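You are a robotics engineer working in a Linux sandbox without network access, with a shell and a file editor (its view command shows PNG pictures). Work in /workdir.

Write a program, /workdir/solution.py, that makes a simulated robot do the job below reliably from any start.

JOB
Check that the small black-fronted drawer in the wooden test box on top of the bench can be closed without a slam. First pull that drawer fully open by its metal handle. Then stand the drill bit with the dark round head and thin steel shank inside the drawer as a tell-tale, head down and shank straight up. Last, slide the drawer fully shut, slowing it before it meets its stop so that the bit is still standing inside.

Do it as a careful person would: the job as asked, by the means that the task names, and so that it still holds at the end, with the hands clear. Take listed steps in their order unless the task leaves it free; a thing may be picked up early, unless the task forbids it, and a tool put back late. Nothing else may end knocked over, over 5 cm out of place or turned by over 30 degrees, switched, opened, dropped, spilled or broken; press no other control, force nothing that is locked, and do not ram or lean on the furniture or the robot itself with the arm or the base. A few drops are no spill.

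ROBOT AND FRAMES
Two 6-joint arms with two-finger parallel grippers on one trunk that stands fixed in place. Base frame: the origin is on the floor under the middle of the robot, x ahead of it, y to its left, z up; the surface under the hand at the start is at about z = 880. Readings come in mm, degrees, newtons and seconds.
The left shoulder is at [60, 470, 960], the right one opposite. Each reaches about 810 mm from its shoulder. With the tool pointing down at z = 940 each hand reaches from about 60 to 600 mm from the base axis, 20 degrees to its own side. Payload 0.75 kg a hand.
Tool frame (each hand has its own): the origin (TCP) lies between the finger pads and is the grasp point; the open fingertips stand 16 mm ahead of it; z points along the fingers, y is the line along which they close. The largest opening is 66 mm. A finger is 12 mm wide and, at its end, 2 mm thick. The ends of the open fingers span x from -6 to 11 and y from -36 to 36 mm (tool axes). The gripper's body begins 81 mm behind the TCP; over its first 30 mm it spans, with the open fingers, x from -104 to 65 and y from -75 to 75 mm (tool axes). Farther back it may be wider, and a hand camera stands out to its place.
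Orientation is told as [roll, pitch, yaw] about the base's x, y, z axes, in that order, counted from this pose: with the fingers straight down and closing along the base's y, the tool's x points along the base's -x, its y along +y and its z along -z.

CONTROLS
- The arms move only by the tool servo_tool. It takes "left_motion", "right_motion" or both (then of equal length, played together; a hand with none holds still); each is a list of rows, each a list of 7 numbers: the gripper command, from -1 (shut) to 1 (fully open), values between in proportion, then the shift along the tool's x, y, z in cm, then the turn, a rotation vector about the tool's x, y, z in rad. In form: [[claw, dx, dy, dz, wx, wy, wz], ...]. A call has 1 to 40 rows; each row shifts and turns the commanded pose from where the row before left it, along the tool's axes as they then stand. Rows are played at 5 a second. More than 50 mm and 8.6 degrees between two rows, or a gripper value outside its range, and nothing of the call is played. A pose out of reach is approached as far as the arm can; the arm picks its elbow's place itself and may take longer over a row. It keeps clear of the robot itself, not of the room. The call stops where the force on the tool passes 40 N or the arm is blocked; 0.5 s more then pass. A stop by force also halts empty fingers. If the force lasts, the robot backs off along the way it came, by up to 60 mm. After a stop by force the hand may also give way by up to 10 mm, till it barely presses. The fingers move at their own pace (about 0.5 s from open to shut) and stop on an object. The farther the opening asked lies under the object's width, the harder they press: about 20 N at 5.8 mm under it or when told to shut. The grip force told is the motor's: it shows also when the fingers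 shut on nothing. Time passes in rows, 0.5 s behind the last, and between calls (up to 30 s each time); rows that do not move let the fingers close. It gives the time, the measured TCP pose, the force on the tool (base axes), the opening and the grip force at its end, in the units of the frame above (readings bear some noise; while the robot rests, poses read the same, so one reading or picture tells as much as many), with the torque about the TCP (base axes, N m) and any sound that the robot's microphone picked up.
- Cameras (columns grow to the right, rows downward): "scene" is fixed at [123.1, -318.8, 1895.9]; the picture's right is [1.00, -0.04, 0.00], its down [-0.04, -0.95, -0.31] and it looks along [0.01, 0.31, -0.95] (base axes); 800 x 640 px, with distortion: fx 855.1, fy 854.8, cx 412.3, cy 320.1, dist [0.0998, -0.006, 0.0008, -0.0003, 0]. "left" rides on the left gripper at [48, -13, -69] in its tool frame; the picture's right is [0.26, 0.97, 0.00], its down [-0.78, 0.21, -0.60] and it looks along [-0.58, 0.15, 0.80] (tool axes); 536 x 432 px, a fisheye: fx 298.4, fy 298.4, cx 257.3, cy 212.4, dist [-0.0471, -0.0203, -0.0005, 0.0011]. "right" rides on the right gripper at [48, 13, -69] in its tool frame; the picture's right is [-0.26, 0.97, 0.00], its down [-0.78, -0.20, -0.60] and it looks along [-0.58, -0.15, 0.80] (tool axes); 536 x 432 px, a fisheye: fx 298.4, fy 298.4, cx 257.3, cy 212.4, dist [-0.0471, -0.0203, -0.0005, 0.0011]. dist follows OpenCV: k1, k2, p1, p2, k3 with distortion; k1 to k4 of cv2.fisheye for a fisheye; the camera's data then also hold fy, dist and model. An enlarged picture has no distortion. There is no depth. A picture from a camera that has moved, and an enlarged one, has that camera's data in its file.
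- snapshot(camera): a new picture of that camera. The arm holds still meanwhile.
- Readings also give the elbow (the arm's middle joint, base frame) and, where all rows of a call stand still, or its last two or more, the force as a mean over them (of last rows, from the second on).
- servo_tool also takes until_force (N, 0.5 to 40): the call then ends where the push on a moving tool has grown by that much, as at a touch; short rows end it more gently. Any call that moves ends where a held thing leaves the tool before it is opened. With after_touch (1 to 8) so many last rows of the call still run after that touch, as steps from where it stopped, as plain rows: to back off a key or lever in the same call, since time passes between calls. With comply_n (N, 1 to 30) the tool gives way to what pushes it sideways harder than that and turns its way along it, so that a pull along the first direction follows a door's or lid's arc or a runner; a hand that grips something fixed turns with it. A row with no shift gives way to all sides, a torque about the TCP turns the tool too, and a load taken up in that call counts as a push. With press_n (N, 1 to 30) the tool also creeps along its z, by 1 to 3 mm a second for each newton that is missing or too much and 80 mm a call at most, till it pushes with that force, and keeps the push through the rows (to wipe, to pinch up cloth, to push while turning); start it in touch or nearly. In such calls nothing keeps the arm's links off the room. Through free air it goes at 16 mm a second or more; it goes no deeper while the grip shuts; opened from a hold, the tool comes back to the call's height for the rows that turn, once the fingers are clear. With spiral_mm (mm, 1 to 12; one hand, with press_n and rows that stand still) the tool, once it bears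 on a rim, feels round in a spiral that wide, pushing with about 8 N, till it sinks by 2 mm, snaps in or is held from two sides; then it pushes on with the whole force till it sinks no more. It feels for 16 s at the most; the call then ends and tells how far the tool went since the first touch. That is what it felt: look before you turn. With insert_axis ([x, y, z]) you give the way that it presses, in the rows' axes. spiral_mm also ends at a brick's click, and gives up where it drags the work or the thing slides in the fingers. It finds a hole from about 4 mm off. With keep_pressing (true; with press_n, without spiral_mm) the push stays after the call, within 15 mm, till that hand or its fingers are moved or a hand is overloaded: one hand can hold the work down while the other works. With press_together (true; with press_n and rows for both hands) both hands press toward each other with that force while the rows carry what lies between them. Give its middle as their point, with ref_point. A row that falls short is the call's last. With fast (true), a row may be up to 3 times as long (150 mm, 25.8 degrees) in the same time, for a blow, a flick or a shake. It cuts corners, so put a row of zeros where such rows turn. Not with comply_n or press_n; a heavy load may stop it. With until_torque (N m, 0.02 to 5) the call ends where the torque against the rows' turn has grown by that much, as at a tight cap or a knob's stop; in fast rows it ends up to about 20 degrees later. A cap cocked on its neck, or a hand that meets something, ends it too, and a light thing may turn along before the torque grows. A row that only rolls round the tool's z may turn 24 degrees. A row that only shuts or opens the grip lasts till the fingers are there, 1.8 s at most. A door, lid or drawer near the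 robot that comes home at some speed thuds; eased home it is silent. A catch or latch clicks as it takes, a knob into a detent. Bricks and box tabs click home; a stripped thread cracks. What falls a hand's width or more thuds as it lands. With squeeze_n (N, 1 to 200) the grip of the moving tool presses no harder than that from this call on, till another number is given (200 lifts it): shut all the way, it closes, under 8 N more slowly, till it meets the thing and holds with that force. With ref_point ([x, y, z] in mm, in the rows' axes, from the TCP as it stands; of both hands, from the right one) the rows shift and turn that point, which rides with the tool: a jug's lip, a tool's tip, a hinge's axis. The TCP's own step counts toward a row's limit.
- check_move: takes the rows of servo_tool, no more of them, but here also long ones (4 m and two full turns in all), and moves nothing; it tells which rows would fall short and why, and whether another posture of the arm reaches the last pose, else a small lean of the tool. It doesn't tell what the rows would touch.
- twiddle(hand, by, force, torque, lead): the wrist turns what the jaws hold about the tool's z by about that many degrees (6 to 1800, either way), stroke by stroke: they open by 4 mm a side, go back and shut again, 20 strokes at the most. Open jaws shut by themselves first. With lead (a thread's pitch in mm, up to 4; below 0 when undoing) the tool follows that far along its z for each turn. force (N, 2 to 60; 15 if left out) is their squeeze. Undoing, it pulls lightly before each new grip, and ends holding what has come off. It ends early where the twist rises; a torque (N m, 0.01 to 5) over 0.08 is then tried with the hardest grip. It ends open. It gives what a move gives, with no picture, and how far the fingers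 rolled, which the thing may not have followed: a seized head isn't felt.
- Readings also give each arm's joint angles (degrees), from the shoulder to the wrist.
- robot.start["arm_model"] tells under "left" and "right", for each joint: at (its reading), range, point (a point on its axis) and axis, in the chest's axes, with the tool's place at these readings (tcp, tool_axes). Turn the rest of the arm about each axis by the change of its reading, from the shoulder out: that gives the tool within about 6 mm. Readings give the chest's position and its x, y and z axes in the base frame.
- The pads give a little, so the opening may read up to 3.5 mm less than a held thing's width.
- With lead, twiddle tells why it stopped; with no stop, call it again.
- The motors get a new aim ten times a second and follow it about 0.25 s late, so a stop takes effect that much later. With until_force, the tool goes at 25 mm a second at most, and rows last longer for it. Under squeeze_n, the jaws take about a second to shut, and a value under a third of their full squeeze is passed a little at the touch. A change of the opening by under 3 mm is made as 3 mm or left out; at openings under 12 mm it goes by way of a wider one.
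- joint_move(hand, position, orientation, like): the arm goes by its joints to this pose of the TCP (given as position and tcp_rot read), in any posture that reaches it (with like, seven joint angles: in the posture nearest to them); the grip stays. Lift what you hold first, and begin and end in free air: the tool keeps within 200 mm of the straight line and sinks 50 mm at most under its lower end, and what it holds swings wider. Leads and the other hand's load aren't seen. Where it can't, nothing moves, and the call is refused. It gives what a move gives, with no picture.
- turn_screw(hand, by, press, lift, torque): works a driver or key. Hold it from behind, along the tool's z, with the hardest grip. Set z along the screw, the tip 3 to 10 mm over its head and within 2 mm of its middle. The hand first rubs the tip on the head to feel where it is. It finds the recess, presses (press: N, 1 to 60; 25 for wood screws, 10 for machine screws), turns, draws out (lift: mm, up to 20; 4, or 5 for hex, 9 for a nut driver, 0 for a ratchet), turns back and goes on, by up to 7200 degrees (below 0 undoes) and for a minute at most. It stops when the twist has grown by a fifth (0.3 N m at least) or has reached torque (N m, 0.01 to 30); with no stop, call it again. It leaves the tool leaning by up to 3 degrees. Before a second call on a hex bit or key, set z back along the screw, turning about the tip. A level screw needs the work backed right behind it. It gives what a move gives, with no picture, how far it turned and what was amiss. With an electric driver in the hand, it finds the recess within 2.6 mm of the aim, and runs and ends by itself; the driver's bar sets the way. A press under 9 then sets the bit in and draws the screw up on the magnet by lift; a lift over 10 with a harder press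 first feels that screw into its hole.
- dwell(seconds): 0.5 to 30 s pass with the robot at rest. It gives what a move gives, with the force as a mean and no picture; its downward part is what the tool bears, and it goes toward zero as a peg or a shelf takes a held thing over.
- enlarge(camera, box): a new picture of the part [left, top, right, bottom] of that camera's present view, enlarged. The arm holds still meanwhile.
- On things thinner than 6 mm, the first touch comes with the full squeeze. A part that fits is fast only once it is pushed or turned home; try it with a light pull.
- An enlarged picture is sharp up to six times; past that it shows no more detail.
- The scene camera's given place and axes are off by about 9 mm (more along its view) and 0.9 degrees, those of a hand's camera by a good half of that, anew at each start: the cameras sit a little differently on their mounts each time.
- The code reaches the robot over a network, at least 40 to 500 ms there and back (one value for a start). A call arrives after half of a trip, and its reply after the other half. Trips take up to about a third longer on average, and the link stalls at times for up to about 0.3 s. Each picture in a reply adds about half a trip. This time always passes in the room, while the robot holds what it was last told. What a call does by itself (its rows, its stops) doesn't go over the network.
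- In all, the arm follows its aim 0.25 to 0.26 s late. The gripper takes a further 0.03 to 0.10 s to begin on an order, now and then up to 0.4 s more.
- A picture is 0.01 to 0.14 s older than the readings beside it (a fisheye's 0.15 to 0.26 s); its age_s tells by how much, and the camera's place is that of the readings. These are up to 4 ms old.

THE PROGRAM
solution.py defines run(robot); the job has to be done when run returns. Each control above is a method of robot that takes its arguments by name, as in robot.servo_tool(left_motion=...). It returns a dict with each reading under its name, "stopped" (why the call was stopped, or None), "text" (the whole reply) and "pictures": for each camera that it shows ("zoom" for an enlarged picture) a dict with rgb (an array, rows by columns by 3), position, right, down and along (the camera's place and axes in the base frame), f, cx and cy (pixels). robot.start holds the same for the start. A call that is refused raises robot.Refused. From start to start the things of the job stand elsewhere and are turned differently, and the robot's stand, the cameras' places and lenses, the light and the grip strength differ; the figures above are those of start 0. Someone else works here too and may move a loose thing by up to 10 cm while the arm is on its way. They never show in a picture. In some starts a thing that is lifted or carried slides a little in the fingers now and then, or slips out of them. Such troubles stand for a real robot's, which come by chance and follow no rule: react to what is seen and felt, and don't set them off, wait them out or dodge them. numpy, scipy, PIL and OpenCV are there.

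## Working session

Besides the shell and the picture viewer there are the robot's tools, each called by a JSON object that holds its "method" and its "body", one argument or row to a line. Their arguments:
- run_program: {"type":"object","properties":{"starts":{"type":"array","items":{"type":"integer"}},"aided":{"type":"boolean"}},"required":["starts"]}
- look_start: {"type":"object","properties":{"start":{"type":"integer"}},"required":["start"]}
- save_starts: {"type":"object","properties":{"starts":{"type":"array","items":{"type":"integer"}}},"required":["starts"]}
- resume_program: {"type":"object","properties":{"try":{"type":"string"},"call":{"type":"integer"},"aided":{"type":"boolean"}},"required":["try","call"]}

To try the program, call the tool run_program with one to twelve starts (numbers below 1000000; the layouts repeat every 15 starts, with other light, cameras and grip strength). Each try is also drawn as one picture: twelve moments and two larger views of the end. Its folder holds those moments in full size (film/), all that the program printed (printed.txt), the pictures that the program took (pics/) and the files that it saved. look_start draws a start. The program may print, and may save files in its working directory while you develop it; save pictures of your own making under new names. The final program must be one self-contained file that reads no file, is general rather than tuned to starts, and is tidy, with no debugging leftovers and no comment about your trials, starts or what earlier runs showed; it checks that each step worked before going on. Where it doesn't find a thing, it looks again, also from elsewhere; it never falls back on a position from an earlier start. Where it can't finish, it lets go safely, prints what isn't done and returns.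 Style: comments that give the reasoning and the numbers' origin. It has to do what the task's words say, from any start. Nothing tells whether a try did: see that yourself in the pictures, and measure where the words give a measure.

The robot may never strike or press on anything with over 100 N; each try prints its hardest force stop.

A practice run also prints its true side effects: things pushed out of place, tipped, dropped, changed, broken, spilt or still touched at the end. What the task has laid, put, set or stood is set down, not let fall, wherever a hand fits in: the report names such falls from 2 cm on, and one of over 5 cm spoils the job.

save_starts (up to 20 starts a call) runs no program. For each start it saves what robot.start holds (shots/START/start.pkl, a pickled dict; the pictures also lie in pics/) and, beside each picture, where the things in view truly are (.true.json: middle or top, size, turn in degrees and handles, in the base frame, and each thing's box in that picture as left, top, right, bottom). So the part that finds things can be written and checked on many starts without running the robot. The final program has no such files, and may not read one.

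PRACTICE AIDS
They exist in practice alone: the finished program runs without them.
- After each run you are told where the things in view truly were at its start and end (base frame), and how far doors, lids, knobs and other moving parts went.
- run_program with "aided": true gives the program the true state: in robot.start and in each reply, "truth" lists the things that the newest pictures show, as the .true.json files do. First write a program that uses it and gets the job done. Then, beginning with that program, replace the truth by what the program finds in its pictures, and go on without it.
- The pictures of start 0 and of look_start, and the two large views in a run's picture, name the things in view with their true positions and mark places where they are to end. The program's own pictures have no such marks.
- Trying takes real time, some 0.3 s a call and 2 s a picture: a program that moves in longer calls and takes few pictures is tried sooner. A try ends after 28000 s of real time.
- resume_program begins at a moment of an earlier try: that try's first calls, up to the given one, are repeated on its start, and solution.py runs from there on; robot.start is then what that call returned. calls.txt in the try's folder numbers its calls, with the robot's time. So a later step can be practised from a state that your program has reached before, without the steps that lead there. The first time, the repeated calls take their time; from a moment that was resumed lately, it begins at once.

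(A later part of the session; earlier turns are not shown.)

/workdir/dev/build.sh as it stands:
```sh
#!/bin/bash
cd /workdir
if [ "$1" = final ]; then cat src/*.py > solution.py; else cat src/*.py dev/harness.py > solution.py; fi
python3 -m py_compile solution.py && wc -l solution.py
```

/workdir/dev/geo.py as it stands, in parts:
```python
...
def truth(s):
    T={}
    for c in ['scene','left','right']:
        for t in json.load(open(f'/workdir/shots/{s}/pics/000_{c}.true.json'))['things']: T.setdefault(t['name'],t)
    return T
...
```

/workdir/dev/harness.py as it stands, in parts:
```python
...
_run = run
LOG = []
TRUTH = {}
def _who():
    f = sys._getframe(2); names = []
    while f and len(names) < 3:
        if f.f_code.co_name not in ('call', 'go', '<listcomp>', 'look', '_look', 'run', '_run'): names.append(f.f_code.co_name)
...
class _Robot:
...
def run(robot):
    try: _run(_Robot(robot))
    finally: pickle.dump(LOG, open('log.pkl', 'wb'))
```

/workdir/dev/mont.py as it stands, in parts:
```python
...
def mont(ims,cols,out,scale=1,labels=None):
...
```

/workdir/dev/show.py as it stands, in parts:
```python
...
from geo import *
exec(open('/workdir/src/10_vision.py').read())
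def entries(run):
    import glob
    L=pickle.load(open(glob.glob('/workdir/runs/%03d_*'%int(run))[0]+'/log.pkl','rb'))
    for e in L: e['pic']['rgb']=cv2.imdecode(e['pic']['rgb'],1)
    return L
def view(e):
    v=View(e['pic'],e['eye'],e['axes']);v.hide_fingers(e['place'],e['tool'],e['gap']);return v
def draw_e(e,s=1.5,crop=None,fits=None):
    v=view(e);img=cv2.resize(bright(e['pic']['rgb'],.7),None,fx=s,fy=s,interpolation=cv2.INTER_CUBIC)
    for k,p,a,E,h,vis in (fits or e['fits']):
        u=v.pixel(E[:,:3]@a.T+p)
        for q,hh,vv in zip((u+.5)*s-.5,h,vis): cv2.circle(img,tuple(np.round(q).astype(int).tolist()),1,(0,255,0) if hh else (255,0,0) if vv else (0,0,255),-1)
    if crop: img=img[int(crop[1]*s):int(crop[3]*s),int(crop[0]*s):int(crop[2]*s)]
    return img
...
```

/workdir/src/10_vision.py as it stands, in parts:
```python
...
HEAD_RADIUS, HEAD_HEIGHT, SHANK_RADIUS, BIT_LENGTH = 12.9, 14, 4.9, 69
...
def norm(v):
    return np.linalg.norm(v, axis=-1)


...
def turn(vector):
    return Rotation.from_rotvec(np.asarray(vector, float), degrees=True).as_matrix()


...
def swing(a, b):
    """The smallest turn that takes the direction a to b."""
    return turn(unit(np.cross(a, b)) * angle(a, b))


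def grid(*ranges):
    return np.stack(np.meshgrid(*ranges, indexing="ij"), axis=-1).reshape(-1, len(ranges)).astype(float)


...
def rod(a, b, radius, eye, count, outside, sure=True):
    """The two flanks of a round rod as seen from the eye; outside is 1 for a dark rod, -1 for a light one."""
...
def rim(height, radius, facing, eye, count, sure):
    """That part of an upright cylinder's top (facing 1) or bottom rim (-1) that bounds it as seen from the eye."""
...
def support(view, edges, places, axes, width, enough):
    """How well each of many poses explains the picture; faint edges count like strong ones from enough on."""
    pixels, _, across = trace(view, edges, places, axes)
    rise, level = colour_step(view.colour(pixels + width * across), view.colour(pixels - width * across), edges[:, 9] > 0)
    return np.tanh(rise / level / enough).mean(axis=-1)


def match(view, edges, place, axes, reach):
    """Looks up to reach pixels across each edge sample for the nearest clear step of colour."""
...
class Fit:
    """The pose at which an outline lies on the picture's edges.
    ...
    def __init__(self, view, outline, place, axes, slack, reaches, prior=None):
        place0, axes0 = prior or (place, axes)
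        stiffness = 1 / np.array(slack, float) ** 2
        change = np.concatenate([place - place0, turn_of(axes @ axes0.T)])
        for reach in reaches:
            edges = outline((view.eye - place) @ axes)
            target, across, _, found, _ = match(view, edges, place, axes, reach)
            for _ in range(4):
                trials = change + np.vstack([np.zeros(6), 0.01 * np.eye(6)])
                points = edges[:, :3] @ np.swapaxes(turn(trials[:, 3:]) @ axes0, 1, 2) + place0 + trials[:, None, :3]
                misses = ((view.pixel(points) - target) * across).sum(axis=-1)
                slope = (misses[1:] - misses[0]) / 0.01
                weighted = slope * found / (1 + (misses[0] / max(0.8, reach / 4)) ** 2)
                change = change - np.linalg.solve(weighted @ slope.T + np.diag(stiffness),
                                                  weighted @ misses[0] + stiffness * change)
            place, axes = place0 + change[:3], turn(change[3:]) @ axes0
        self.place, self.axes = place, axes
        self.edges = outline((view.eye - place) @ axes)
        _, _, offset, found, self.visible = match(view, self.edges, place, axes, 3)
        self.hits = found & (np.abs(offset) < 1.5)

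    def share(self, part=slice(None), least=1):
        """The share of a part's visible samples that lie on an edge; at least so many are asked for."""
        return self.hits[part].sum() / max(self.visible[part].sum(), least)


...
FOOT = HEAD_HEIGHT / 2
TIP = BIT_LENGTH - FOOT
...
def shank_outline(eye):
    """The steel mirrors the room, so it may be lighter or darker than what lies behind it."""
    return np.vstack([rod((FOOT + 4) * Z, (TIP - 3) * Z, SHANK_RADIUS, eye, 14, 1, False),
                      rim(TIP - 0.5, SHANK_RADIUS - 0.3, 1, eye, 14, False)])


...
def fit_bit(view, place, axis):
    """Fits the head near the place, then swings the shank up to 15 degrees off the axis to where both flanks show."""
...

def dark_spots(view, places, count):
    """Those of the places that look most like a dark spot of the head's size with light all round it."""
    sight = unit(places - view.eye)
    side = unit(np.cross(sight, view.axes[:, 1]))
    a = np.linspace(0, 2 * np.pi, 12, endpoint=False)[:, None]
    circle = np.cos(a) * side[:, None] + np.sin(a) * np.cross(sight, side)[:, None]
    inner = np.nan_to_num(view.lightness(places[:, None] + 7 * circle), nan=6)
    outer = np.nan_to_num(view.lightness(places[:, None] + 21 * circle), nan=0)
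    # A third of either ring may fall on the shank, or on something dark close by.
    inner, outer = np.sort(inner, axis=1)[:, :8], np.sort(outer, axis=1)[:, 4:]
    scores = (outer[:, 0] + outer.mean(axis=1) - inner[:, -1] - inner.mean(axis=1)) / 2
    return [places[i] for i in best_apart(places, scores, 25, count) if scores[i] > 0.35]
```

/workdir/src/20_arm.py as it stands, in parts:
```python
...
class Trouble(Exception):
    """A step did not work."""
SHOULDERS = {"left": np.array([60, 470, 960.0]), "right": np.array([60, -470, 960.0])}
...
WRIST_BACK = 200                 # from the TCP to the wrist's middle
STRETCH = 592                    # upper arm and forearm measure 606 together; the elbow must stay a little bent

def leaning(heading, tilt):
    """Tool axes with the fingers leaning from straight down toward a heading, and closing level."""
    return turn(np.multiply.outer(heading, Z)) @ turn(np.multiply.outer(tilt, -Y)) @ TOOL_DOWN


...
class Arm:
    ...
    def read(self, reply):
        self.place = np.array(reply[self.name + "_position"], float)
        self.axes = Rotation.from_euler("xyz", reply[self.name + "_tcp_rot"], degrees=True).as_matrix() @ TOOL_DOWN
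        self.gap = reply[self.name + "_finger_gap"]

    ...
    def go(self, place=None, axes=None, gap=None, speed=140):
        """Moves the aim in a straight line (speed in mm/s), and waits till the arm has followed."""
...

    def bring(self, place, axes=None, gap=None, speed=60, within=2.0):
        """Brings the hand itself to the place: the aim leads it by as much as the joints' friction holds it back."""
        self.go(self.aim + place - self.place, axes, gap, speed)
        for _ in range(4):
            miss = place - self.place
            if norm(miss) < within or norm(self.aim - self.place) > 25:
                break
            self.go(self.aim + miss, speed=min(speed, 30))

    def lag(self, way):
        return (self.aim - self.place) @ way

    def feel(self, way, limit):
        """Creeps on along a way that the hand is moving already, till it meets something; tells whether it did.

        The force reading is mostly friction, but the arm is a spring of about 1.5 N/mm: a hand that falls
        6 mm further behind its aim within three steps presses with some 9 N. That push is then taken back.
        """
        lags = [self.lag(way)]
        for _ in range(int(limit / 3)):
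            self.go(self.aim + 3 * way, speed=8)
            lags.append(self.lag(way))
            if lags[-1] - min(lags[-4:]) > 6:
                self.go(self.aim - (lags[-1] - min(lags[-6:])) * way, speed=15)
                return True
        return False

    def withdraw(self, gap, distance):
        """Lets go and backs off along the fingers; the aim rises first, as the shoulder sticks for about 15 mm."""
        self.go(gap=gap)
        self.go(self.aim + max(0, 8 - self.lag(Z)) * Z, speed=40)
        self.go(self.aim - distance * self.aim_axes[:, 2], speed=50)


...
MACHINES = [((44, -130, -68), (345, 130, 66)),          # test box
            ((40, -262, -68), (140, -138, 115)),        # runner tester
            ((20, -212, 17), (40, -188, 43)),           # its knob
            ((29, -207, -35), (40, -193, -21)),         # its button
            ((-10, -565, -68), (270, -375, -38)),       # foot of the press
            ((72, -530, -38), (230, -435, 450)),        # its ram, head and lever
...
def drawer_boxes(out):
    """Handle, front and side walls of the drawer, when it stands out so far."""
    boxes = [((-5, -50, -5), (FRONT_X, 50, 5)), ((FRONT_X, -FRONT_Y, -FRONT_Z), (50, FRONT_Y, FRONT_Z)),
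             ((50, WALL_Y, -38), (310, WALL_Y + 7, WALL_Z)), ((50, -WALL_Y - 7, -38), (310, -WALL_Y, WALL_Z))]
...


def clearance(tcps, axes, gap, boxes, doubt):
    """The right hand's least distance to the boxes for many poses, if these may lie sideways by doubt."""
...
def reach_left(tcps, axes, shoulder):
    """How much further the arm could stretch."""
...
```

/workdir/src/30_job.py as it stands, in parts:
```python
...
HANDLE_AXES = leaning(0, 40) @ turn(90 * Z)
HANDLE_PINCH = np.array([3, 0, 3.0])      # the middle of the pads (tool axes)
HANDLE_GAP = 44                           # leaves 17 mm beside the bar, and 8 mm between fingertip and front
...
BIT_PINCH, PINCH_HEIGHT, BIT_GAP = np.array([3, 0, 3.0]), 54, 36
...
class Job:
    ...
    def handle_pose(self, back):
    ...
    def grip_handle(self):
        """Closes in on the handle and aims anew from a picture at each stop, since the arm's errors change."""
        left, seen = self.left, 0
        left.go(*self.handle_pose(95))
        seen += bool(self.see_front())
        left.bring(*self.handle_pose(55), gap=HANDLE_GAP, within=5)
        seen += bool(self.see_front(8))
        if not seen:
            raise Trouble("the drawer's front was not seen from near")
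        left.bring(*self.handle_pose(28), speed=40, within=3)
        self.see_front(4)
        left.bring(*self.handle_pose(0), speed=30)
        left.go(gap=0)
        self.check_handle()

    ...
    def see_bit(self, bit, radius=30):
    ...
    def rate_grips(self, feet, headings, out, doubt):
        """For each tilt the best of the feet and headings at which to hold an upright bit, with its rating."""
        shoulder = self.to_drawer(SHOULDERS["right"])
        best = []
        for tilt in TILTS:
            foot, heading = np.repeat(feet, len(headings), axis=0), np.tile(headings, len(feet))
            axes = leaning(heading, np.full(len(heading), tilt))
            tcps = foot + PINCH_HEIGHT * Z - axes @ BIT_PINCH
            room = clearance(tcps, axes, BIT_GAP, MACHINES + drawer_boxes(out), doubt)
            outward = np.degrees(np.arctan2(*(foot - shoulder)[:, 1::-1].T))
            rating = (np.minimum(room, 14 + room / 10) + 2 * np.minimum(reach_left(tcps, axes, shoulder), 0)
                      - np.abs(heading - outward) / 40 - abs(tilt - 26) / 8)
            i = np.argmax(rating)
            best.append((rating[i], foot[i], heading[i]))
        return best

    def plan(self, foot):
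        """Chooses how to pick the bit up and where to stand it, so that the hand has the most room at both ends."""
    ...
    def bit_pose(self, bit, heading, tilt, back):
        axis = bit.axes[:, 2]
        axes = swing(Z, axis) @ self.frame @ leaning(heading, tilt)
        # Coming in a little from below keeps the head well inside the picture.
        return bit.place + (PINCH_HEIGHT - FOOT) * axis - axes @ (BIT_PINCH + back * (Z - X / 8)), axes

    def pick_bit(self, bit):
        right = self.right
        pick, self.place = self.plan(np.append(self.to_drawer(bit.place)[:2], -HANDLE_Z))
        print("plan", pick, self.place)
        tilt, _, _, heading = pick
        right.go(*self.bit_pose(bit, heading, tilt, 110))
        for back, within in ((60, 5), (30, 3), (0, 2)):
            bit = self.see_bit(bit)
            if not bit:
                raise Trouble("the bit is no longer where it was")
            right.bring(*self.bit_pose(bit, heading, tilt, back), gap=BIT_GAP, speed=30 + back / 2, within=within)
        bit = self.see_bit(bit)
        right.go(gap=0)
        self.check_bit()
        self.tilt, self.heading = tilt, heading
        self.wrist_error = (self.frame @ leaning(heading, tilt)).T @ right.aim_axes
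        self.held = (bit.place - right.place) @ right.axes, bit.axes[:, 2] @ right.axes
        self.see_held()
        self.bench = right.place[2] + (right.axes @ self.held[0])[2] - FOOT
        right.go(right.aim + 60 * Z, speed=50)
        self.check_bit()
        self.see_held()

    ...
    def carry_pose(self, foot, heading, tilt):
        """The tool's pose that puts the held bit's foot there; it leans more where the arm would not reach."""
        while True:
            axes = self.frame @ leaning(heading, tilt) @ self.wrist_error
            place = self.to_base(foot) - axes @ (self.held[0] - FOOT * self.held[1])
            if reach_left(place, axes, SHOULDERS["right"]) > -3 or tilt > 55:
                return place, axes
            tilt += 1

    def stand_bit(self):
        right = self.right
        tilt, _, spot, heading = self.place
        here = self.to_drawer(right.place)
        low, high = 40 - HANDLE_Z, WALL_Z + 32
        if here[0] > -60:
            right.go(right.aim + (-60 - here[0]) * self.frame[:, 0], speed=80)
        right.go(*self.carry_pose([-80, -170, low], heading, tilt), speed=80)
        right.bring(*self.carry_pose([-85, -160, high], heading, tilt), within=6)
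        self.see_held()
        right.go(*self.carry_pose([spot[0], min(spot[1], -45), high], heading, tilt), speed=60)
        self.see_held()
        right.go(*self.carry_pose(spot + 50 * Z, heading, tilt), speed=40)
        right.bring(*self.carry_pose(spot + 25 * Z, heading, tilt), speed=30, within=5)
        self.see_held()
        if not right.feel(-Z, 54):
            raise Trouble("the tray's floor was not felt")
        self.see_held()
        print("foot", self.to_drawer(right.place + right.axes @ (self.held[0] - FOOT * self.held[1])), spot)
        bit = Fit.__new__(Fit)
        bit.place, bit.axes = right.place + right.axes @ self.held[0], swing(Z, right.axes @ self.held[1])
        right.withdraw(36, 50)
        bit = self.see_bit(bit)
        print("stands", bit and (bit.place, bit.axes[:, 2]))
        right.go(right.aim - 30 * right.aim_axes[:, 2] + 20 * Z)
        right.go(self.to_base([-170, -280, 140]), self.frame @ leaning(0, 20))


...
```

View /workdir/view/a.png

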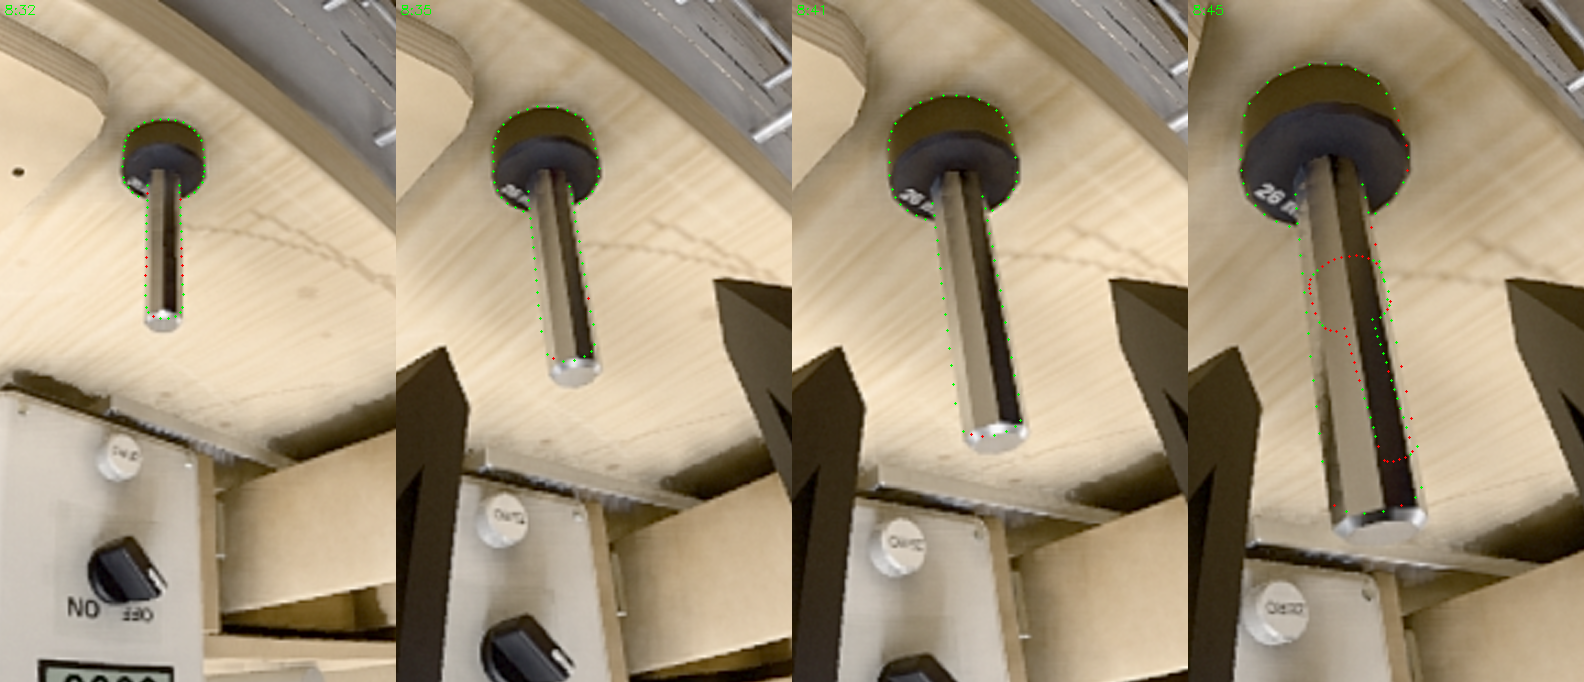

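```bash
cd /workdir; python3 - <<'E'
p='src/10_vision.py';s=open(p).read()
s=s.replace('''    """The steel mirrors the room, so it may be lighter or darker than what lies behind it."""
    return np.vstack([rod((FOOT + 4) * Z, (TIP - 3) * Z, SHANK_RADIUS, eye, 14, 1, False),
                      rim(TIP - 0.5, SHANK_RADIUS - 0.3, 1, eye, 14, False)])
''','''    """The steel mirrors the room, so it may be lighter or darker than what lies behind it. Its end shows as a disc."""
    return np.vstack([rod((FOOT + 4) * Z, (TIP - 3) * Z, SHANK_RADIUS, eye, 14, 1, False),
                      rim(TIP - 0.4, SHANK_RADIUS - 0.4, 1, eye, 14, False), rim(TIP - 1, SHANK_RADIUS, -1, eye, 14, False)])
''')
s=s.replace('''        self.hits = found & (np.abs(offset) < 1.5)
''','''        # From near, a round thing's facets stand off its outline by some 0.5 mm.
        self.hits = found & (np.abs(offset) < max(1.5, 0.5 * view.focal[0] / norm(place - view.eye) + 0.4))
''')
s=s.replace("_, _, offset, found, self.visible = match(view, self.edges, place, axes, 3)","_, _, offset, found, self.visible = match(view, self.edges, place, axes, 4)")
open(p,'w').write(s)
E
cat > /tmp/a.py <<'E'
import sys; sys.path.insert(0,'/workdir/dev')
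from show import *
np.set_printoptions(suppress=True,precision=1,linewidth=200)
ims=[]
for e in entries(8):
    if e['hand']!='right': continue
    k=max(e['fits'],key=lambda f:f[4].sum());v=view(e)
    f=fit_bit(v,k[1],Z);h=f.edges[:,9]>0
    print(e['n'],f.place,f.axes[:2,2]*57.3,f.share(h),f.share(~h))
    if e['n']>30: ims.append(draw_e(e,2.2,(170,0,350,310),[('b',f.place,f.axes,f.edges,f.hits,f.visible)]))
mont(ims,4,'view/a.png')
E
python3 /tmp/a.py
```

```text
30 [ 255.  -108.1  880. ] [ 1.9 -3.9] 1.0 0.9761904761904762
32 [ 255.5 -114.5  888.6] [ 3.3 -2.5] 1.0 0.8571428571428571
35 [ 261.7 -118.3  892.2] [ 3.  -2.2] 1.0 1.0
41 [ 261.7 -120.8  893.3] [4.9 0.1] 1.0 0.9285714285714286
45 [ 262.7 -122.   891. ] [ 1.  -3.5] 0.9393939393939394 0.9047619047619048
```

View /workdir/view/a.png

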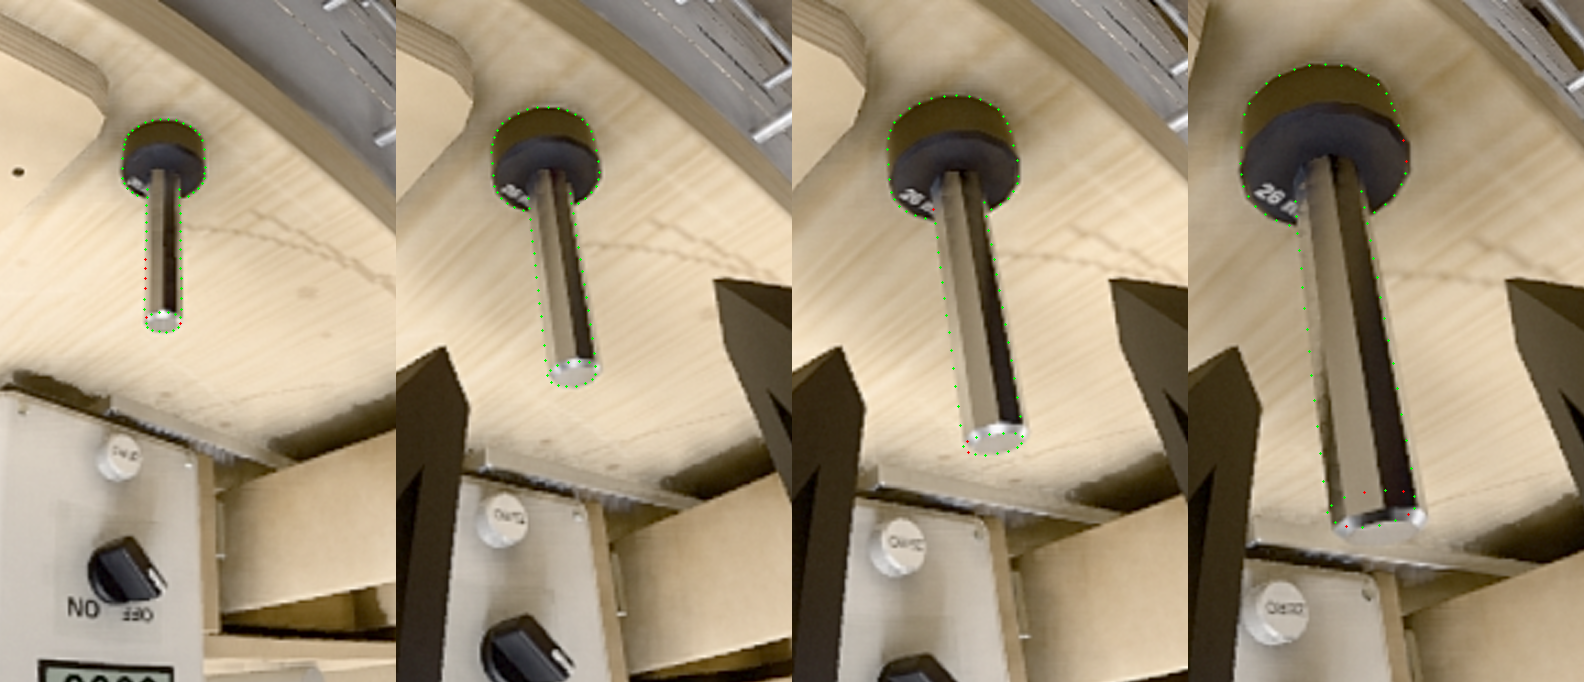

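```bash
cd /workdir; python3 - <<'E'
p='src/10_vision.py';s=open(p).read()
a=s.index("    axes = swing(Z, axis)\n    size");b=s.index("def dark_spots")
s=s[:a]+'''    axes = swing(Z, axis)
    per_mm = view.focal[0] / norm(place - view.eye)
    head = Fit(view, head_outline, place, axes, [15, 15, 15, 3, 3, 3], (round(8 * per_mm) + 2, round(2 * per_mm) + 2, 3))
    leans = grid(*[np.arange(-15, 15.1, 1.0)] * 2, [0])
    trials = axes @ turn(leans)
    width = max(1.2, 0.6 * view.focal[0] / norm(head.place + TIP * axis - view.eye))    # half a step, in pixels
    scores = support(view, shank_outline((view.eye - head.place) @ axes), head.place, trials, width, 0.12)
    best = trials[np.argmax(scores - 0.05 * (norm(leans) / 15) ** 2)]
    return Fit(view, bit_outline, head.place, best, [10, 10, 10, 3, 3, 3], (round(width) + 1, 2))


'''+s[b:]
open(p,'w').write(s)

p='src/20_arm.py';s=open(p).read()
a=s.index("    def bring(");b=s.index("    def lag(")
s=s[:a]+'''    def lower_to(self, place, axes, gap=None, speed=70):
        """For a move downward: the joints' friction leaves the hand some 7 mm over its aim."""
        self.go(place - 7 * Z, axes, gap, speed)

    def bring(self, place, axes=None, speed=40, within=3.0):
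        """Brings the hand itself to the place: the aim leads it by as much as it trails now.

        Only for moves that go on the way of the last one, since a joint that turns round first sticks.
        """
        for _ in range(3):
            self.go(self.aim + place - self.place, axes, speed=speed)
            if norm(place - self.place) < within:
                break

'''+s[b:]
open(p,'w').write(s)

p='src/30_job.py';s=open(p).read()
s=s.replace("left.bring(*self.handle_pose(55), gap=HANDLE_GAP, within=5)","left.lower_to(*self.handle_pose(45), gap=HANDLE_GAP)")
s=s.replace('''        left.bring(*self.handle_pose(28), speed=40, within=3)
''','''        left.lower_to(*self.handle_pose(20), speed=40)
''')
s=s.replace('''        for back, within in ((60, 5), (30, 3), (0, 2)):
            bit = self.see_bit(bit)
            if not bit:
                raise Trouble("the bit is no longer where it was")
            right.bring(*self.bit_pose(bit, heading, tilt, back), gap=BIT_GAP, speed=30 + back / 2, within=within)
        bit = self.see_bit(bit)
''','''        for back in (55, 22, 0):
            bit = self.see_bit(bit)
            if not bit:
                raise Trouble("the bit is no longer where it was")
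            if back:
                right.lower_to(*self.bit_pose(bit, heading, tilt, back), gap=BIT_GAP, speed=25 + back)
        right.bring(*self.bit_pose(bit, heading, tilt, 0), speed=30)
''')
s=s.replace("right.bring(*self.carry_pose([-85, -160, high], heading, tilt), within=6)","right.go(*self.carry_pose([-85, -160, high + 8], heading, tilt), speed=80)")
s=s.replace("right.bring(*self.carry_pose(spot + 25 * Z, heading, tilt), speed=30, within=5)","right.go(*self.carry_pose(spot + 15 * Z, heading, tilt), speed=30)")
open(p,'w').write(s)
E
python3 /tmp/a.py; dev/build.sh
```

```text
30 [ 255.  -108.1  880. ] [ 1.9 -3.9] 1.0 0.9761904761904762
32 [ 255.5 -114.5  888.6] [ 3.3 -2.5] 1.0 0.8571428571428571
35 [ 261.7 -118.3  892.2] [ 3.  -2.2] 1.0 1.0
41 [ 261.7 -120.8  893.3] [4.9 0.1] 1.0 0.9285714285714286
45 [ 262.7 -122.   891. ] [ 0.8 -3.7] 0.9393939393939394 0.9047619047619048
805 solution.py
```

{"method": "run_program", "body": {
  "starts": [7],
  "aided": true
}}

```text
start 7: the program ran to its end; ended at 144 s after 89 calls; force stops 0; side effects: none; picture: runs/009_start7/film.png
truly, at the start (base frame, mm): test drawer middle [523.0, 160.0, 937.0], slid to 0.0 (shut 0.0, open 220.0); 26 mm cup bit middle [267.0, -131.0, 914.0], turned 87.0 degrees; runner tester switch middle [397.0, -40.0, 978.0], turned to -0.0 degrees (shut 0.0, open 90.0); runner tester zero button middle [403.0, -40.0, 920.0], slid to -0.0 (shut 0.0, open 5.0); blank plaque middle [289.0, -208.0, 889.0], turned -90.0 degrees; branding press ram middle [469.0, -310.0, 1043.0], slid to -0.0 (shut 0.0, open 44.0); grooved carcass middle [370.0, 502.0, 927.0], turned 180.0 degrees; dowels drawer middle [444.0, 94.0, 716.0], slid to 0.0 (shut 0.0, open 336.0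); branding press lever middle [473.0, -365.0, 1280.0], turned to -0.0 degrees (shut 0.0, open 80.0)
truly, at the end (base frame, mm): test drawer middle [523.0, 160.0, 937.0], slid to -0.0 (shut 0.0, open 220.0); 26 mm cup bit middle [514.0, 118.0, 953.0], turned 122.0 degrees; runner tester switch middle [397.0, -40.0, 978.0], turned to -0.0 degrees (shut 0.0, open 90.0); blank plaque middle [289.0, -208.0, 889.0], turned -90.0 degrees; runner tester zero button middle [403.0, -40.0, 920.0], slid to -0.0 (shut 0.0, open 5.0); branding press ram middle [469.0, -310.0, 1043.0], slid to -0.0 (shut 0.0, open 44.0); dowels drawer middle [444.0, 94.0, 716.0], slid to 0.0 (shut 0.0, open 336.0); grooved carcass middle [370.0, 502.0, 927.0], turned 180.0 degrees; die heater switch middle [347.0, -465.0, 928.0], turned to -0.0 degrees (shut 0.0, open 90.0); branding press lever middle [473.0, -365.0, 1280.0], turned to -0.0 degrees (shut 0.0, open 80.0); mortised block middle [590.0, 482.0, 899.0], turned 180.0 degrees
truly, parts that move: test drawer slides from 0 (shut) to 220 (open) mm: 0 at the start, 0 to 220 on the way, -0 at the end; runner tester switch turns from 0 (shut) to 90 (open) degrees: -0 at the start, -0 to -0 on the way, -0 at the end; runner tester zero button slides from 0 (shut) to 5 (open) mm: -0 at the start, -0 to -0 on the way, -0 at the end; branding press ram slides from 0 (shut) to 44 (open) mm: -0 at the start, -0 to -0 on the way, -0 at the end; dowels drawer slides from 0 (shut) to 336 (open) mm: 0 at the start, 0 to 0 on the way, 0 at the end; branding press lever turns from 0 (shut) to 80 (open) degrees: -0 at the start, -0 to -0 on the way, -0 at the end; die heater switch turns from 0 (shut) to 90 (open) degrees: -0 at the start, -0 to -0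 on the way, -0 at the end
1.9] r1.1 F[ -8 -12 -11] g35.9
 65 R stand_bit<<module>       t105 p[ 199.2 -121.2 1084.2] lag[-0.4 -2.2  4.6] r0.3 F[ 5 16  5] g35.9
 66 L grip_handle<shut_drawer  t107 p[  80.   157.1 1026.8] lag[ 0.7 -3.3  0.7] r0.6 F[ 2 11 -2] g44.1
 67   front err[-3.8 -4.7  5.3] rot[-0.6 -0.6 -0.2] panel 56/56 handle 32/40 220.0
 68 L lower_to<grip_handle     t109 p[111.2 153.2 986.5] lag[ 1.8 -0.3 -3.7] r0.5 F[-3  0  7] g44.1
 69   front err[-3.3 -5.4  4.1] rot[-0.5 -0.5 -0.3] panel 52/52 handle 33/40 220.0
 70 L lower_to<grip_handle     t111 p[128.9 151.4 966.7] lag[ 0.9  0.4 -4.1] r0.8 F[-3 -1  6] g44.1
 71   front err[-3.3 -5.   4. ] rot[-0.6 -0.4 -0.5] panel 46/46 handle 30/40 220.0
 72 L bring<grip_handle        t114 p[143.8 151.8 955.5] lag[ 0.7  0.7 -5.2] r0.8 F[-2 -1  6] g44.1
 73 L grip_handle<shut_drawer  t115 p[144.2 151.9 954.5] lag[ 0.3  0.6 -4.2] r0.6 F[-1  3  4] g9.0
 74 L slide<shut_drawer        t118 p[204.7 152.  953.1] lag[ 1.3  0.5 -2.8] r0.8 F[-5 -2  7] g7.4
 75 L slide<shut_drawer        t120 p[247.8 152.2 952.7] lag[ 4.2  0.3 -2.4] r0.3 F[-7  8  0] g7.4
 76 L slide<shut_drawer        t122 p[295.  152.1 952.7] lag[ 4.9  0.4 -2.4] r0.2 F[-8  9  0] g7.4
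 77 L slide<shut_drawer        t124 p[336.4 152.5 952.6] lag[ 4.2  0.  -2.3] r0.2 F[-9 10  1] g7.4
 78 L slide<shut_drawer        t127 p[356.2 152.4 952.5] lag[ 4.7  0.1 -2.2] r0.3 F[-10   9   3] g7.4
 79 L feel<slide               t128 p[359.5 152.5 952.5] lag[ 4.4  0.  -2.2] r0.2 F[-10   9   2] g7.4
 80 L feel<slide               t130 p[363.  152.7 952.5] lag[ 3.9 -0.2 -2.2] r0.2 F[-11  12   1] g7.4
 81 L feel<slide               t131 p[365.5 152.6 952.6] lag[ 4.4 -0.1 -2.3] r0.1 F[-12  11   4] g7.4
 82 L feel<slide               t132 p[365.7 152.5 952.6] lag[ 7.2  0.  -2.3] r0.1 F[-18  16   5] g7.4
 83 L feel<slide               t134 p[366.5 152.  951.9] lag[ 9.4  0.5 -1.6] r0.2 F[-20  16   4] g7.4
 84 L feel<slide               t135 p[367.8 151.9 950.1] lag[11.1  0.6  0.2] r0.5 F[-22  16   4] g7.0
 85 L feel<slide               t137 p[367.9 151.8 950. ] lag[3.8 0.7 0.3] r0.4 F[-6 -1  8] g7.0
 86 L withdraw<let_handle_go   t139 p[367.6 151.9 950.2] lag[4.1 0.6 0.1] r0.3 F[0 2 0] g44.1
 87 L withdraw<let_handle_go   t140 p[369.3 153.1 951.5] lag[ 2.4 -0.6  6.7] r0.9 F[-4  5 -5] g44.1
 88 L withdraw<let_handle_go   t143 p[ 317.7  153.1 1010.5] lag[-1.1  0.6 12.4] r1.4 F[ 4  0 -9] g44.1
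 89   front err[-3.1 -3.   5.6] rot[ 0.  -1.1 -0.1] panel 54/54 handle 32/40 -0.0
The drawer went in by 224 mm.
```

```bash
cd /workdir; awk '/^ 29/,/^ 65/' runs/009_start7/printed.txt | cut -c1-150; python3 dev/show.py 4 0.8 9:39,41,44,46,49,57,62
```

```text
 29 L open_drawer<<module>     t50 p[  84.6  221.7 1022.3] lag[2.  3.5 3.2] r0.9 F[ -4 -13   0] g44.1
 30 R find_bit<<module>        t52 p[ 197.8 -127.  1092.8] lag[ 1.   3.6 -4. ] r0.7 F[ -2 -12  -7] g65.9
 31   bit err[-16.4  21.5  -4.1] lean[-6.6 -3. ] head 33/33 shank 39/42 ([267.0, -131.0, 914.0], 0)
plan (np.float64(28.0), np.float64(23.55523346058535), array([-114.9, -264.7,  -68. ]), np.float64(55.0)) (np.float64(28.0), np.float64(14.94950798547
 32 R pick_bit<<module>        t58 p[ 201.1 -167.5 1015.4] lag[0.8 0.9 0.9] r0.5 F[ 3 13  3] g65.9
 33   bit err[-12.5  13.6   0.4] lean[-3.5 -8.2] head 32/32 shank 36/42 ([267.0, -131.0, 914.0], 0)
 34 R lower_to<pick_bit        t60 p[ 233.6 -152.5  978.9] lag[-0.8  0.6 -8.1] r1.3 F[-3  0  7] g35.9
 35   bit err[-4.4 11.2  5.9] lean[ 3.6 -2. ] head 33/33 shank 40/42 ([267.0, -131.0, 914.0], 0)
 36 R lower_to<pick_bit        t62 p[ 256.3 -132.3  958.3] lag[ 2.3  1.6 -3.8] r0.8 F[ -8 -11  -4] g35.9
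 37   bit err[-3.3  9.6  4.6] lean[ 2.4 -1.9] head 33/33 shank 37/42 ([267.0, -131.0, 914.0], 0)
 38 R bring<pick_bit           t64 p[ 267.2 -122.3  943.2] lag[ 2.2  3.  -4.9] r0.6 F[-5 -8  2] g35.9
 39 R pick_bit<<module>        t66 p[ 267.8 -122.2  943.5] lag[ 1.6  2.9 -5.2] r0.7 F[-3 -7  2] g8.6
 40   bit err[-2.4  9.3  4.1] lean[ 6.1 -1.6] head 31/33 shank 20/24 ([268.0, -132.0, 915.0], 2)
held (array([26.5,  0.5, 44.6]), array([-0.5, -0. , -0.9]))
 41 R pick_bit<<module>        t68 p[ 267.  -122.3  987.7] lag[ 2.4  3.  10.6] r1.0 F[  2   1 -11] g8.6
 42   bit err[-4.6  9.7  3.6] lean[ 4.8 -2.1] head 33/33 shank 19/25 ([268.0, -134.0, 960.0], 3)
held (array([26.5,  0.5, 44.8]), array([-0.5, -0. , -0.9]))
 43 R stand_bit<<module>       t72 p[291.4 -14.7 983.2] lag[ 1.2  3.5 -3.5] r0.4 F[-11 -14  -6] g8.6
 44 R stand_bit<<module>       t74 p[ 287.7   -5.  1082.7] lag[-0.1  3.8 -0. ] r0.3 F[ -8 -14 -10] g8.6
 45   bit err[-4.8 10.6  4.9] lean[5.4 2.6] head 33/33 shank 23/23 ([290.0, -18.0, 1054.0], 4)
held (array([26.4,  0.4, 44.5]), array([-0.5, -0. , -0.9]))
 46 R stand_bit<<module>       t77 p[ 293.2  103.8 1078.6] lag[-0.7  4.2 -4.2] r0.5 F[-14 -28 -14] g8.6
 47   bit err[-5.4 11.   7. ] lean[ 4.9 -3.9] head 33/33 shank 20/23 ([296.0, 93.0, 1048.0], 6)
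held (array([26.5,  0.3, 44.4]), array([-0.5, -0. , -0.9]))
 48 R stand_bit<<module>       t80 p[ 294.1  125.6 1036.5] lag[-1.7  3.5 -8.2] r0.8 F[4 6 7] g8.6
 49 R stand_bit<<module>       t82 p[ 292.8  131.5 1000.3] lag[-0.4  1.7 -6.9] r0.7 F[-2 -8  2] g8.6
 50   bit err[-4.4 11.3  5.1] lean[5.  0.3] head 33/33 shank 23/25 ([295.0, 119.0, 971.0], 2)
held (array([26.5,  0.1, 44.7]), array([-0.5, -0. , -0.9]))
 51 R feel<stand_bit           t84 p[292.8 132.4 996.3] lag[-0.4  0.8 -5.9] r0.7 F[-5 -7  0] g8.6
 52 R feel<stand_bit           t86 p[292.5 132.  992.8] lag[-0.1  1.2 -5.4] r0.5 F[-10 -20  -4] g8.6
 53 R feel<stand_bit           t87 p[293.  132.4 990.3] lag[-0.6  0.8 -5.9] r0.4 F[4 8 6] g8.6
 54 R feel<stand_bit           t88 p[292.7 132.8 983.6] lag[-0.3  0.4 -2.2] r0.2 F[10 20 10] g8.6
 55 R feel<stand_bit           t90 p[292.6 133.6 983.6] lag[-0.2 -0.4 -5.2] r0.6 F[12 24 14] g8.6
 56 R feel<stand_bit           t91 p[292.3 133.3 983.4] lag[ 0.1 -0.1 -8. ] r0.9 F[12 25 14] g8.6
 57 R feel<stand_bit           t92 p[292.1 133.1 983.3] lag[  0.3   0.1 -10.9] r1.1 F[ 4 11 11] g8.6
 58 R feel<stand_bit           t94 p[291.9 131.1 985.1] lag[ 0.5  2.1 -4. ] r0.4 F[-15 -30  -8] g8.6
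 59   bit err[-4.9 10.4  5.1] lean[3.5 2.7] head 33/33 shank 20/25 ([295.0, 119.0, 956.0], 1)
held (array([27.5, -1. , 43.9]), array([-0.5, -0. , -0.8]))
foot [-80.8 -28.8 -22.1] [-80. -24. -29.]
 60 R withdraw<stand_bit       t96 p[292.1 131.9 986. ] lag[ 0.3  1.3 -4.9] r0.5 F[-14 -28  -7] g35.9
 61 R withdraw<stand_bit       t97 p[291.7 132.  998.7] lag[ 0.7  1.2 -4.7] r0.6 F[-14 -30  -9] g35.9
 62 R withdraw<stand_bit       t99 p[ 296.5  110.4 1018.7] lag[-1.7 -2.4 18.4] r1.6 F[16 32  7] g35.9
 63   bit err[-5.2 12.4  7.3] lean[ 1.  -2.3] head 33/33 shank 39/42 ([294.0, 118.0, 953.0], 0)
stands (array([288.3, 131.5, 932.8]), array([ 0., -0.,  1.]))
 64 R stand_bit<<module>       t101 p[ 297.7   93.2 1071.1] lag[-1.5 -0.3 11.9] r1.1 F[ -8 -12 -11] g35.9
 65 R stand_bit<<module>       t105 p[ 199.2 -121.2 1084.2] lag[-0.4 -2.2  4.6] r0.3 F[ 5 16  5] g35.9Traceback (most recent call last):
  File "/workdir/dev/show.py", line 23, in <module>
    for n in ns.split(','): ims.append(draw_e(L[int(n)],s,crop));lab.append(run+':'+n)
                                              ~^^^^^^^^
KeyError: 39
```

```bash
cd /workdir; python3 - <<'E'
p='src/20_arm.py';s=open(p).read()
a=s.index("        lags = [self.lag(way)]");b=s.index("    def withdraw")
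s=s[:a]+'''        lags = [self.lag(way)]
        for _ in range(int(limit / 3)):
            self.go(self.aim + 3 * way, speed=8)
            push = self.lag(way) - np.median(lags)
            if push > 6:
                self.go(self.aim - push * way, speed=15)
                return True
            lags.append(self.lag(way))
        return False

'''+s[b:]
s=s.replace("STRETCH = 592 ","STRETCH = 582 ")
open(p,'w').write(s)
p='src/30_job.py';s=open(p).read()
s=s.replace("+ 2 * np.minimum(reach_left(tcps, axes, shoulder), 0)","- np.maximum(16 - reach_left(tcps, axes, shoulder), 0) ** 2 / 60")
s=s.replace('''        axis = bit.axes[:, 2]
        axes = swing''','''        axis = bit.axes[:, 2] if back < 50 else Z       # its lean is only seen well from near
        axes = swing''')
s=s.replace("SHOULDERS[\"right\"]) > -3 or","SHOULDERS[\"right\"]) > -6 or")
s=s.replace("HANDLE_PINCH = np.array([3, 0, 3.0])","HANDLE_PINCH = np.array([3, 0, 5.0])")
open(p,'w').write(s)
p='dev/harness.py';s=open(p).read()
s=s.replace("LOG = []\n","LOG = []\n_out = open('trace.txt', 'w'); _print = print\ndef print(*a):\n    _print(*a, file=_out, flush=True)\n",1)
s=s.replace('''    try: _run(_Robot(robot))
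''','''    try: _run(_Robot(robot))
    except Exception as e:
        import traceback; print(traceback.format_exc()); _print('EXC', repr(e)[:200])
''')
open(p,'w').write(s)
E
cat > dev/plan.py <<'E'
import sys,time; sys.path.insert(0,'/workdir/dev')
from geo import *
import glob
for f in sorted(glob.glob('/workdir/src/*.py')): exec(open(f).read())
np.set_printoptions(suppress=True,precision=1,linewidth=200)
for s in range(15):
    T=truth(s);H=np.array(T['test drawer']['handles'][0]);B=np.array(T['26 mm cup bit']['centre'])-H;B[2]=-68
    j=Job.__new__(Job);j.origin=H;j.frame=np.eye(3);j.out=220;t0=time.time()
    a,b=j.plan(B)
    ax=leaning(b[3],b[0]);tcp=b[2]+54*Z-ax@BIT_PINCH
    print(s,H[:2],'pick t%d r%.1f %s h%d'%a,' place t%d r%.1f %s h%d'%b,'wrist %.0f room %.1f'%(STRETCH-reach_left(tcp+H,ax,SHOULDERS['right']),clearance(tcp[None],ax[None],36,MACHINES+drawer_boxes(220),15)[0]))
E
python3 dev/plan.py; dev/build.sh
```

```text
0 [368. 110.] pick t28 r17.9 [ -77. -376.  -68.] h40  place t28 r15.9 [-65.  -4. -29.] h70 wrist 567 room 22.3
1 [368. 160.] pick t34 r20.1 [-107. -488.  -68.] h0  place t34 r9.6 [-80. -14. -29.] h80 wrist 578 room 13.1
2 [468. 160.] pick t44 r-3.3 [  13. -165.  -68.] h15  place t44 r-3.9 [-95. -34. -29.] h90 wrist 577 room 1.1
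3 [418. 160.] pick t38 r20.4 [ -89. -236.  -68.] h55  place t38 r2.8 [-80. -24. -29.] h80 wrist 576 room 6.4
4 [468.  60.] pick t28 r17.0 [ -77. -178.  -68.] h65  place t28 r15.6 [-65.  -4. -29.] h60 wrist 569 room 21.2
5 [418. 110.] pick t30 r15.4 [ -33. -184.  -68.] h45  place t30 r14.6 [-80. -14. -29.] h80 wrist 569 room 16.4
6 [368. 160.] pick t34 r10.4 [  -9. -357.  -68.] h75  place t34 r9.6 [-80. -14. -29.] h80 wrist 578 room 13.1
7 [368. 160.] pick t34 r21.5 [-101. -291.  -68.] h35  place t34 r9.6 [-80. -14. -29.] h80 wrist 578 room 13.1
8 [368. 160.] pick t34 r12.2 [  33. -343.  -68.] h30  place t34 r9.6 [-80. -14. -29.] h80 wrist 578 room 13.1
9 [368. 160.] pick t34 r14.5 [ -43. -485.  -68.] h10  place t34 r9.6 [-80. -14. -29.] h80 wrist 578 room 13.1
10 [368. 110.] pick t36 r13.8 [  -7. -259.  -68.] h10  place t36 r14.2 [-65.  16. -29.] h70 wrist 556 room 15.5
11 [368. 110.] pick t28 r19.1 [ -89. -396.  -68.] h40  place t28 r15.9 [-65.  -4. -29.] h70 wrist 567 room 22.3
12 [368. 160.] pick t34 r15.7 [ -60. -416.  -68.] h40  place t34 r9.6 [-80. -14. -29.] h80 wrist 578 room 13.1
13 [468.  60.] pick t28 r15.8 [-103. -149.  -68.] h90  place t28 r15.6 [-65.  -4. -29.] h60 wrist 569 room 21.2
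14 [368. 110.] pick t28 r20.2 [-111. -530.  -68.] h-20  place t28 r15.9 [-65.  -4. -29.] h70 wrist 567 room 22.3
811 solution.py
```

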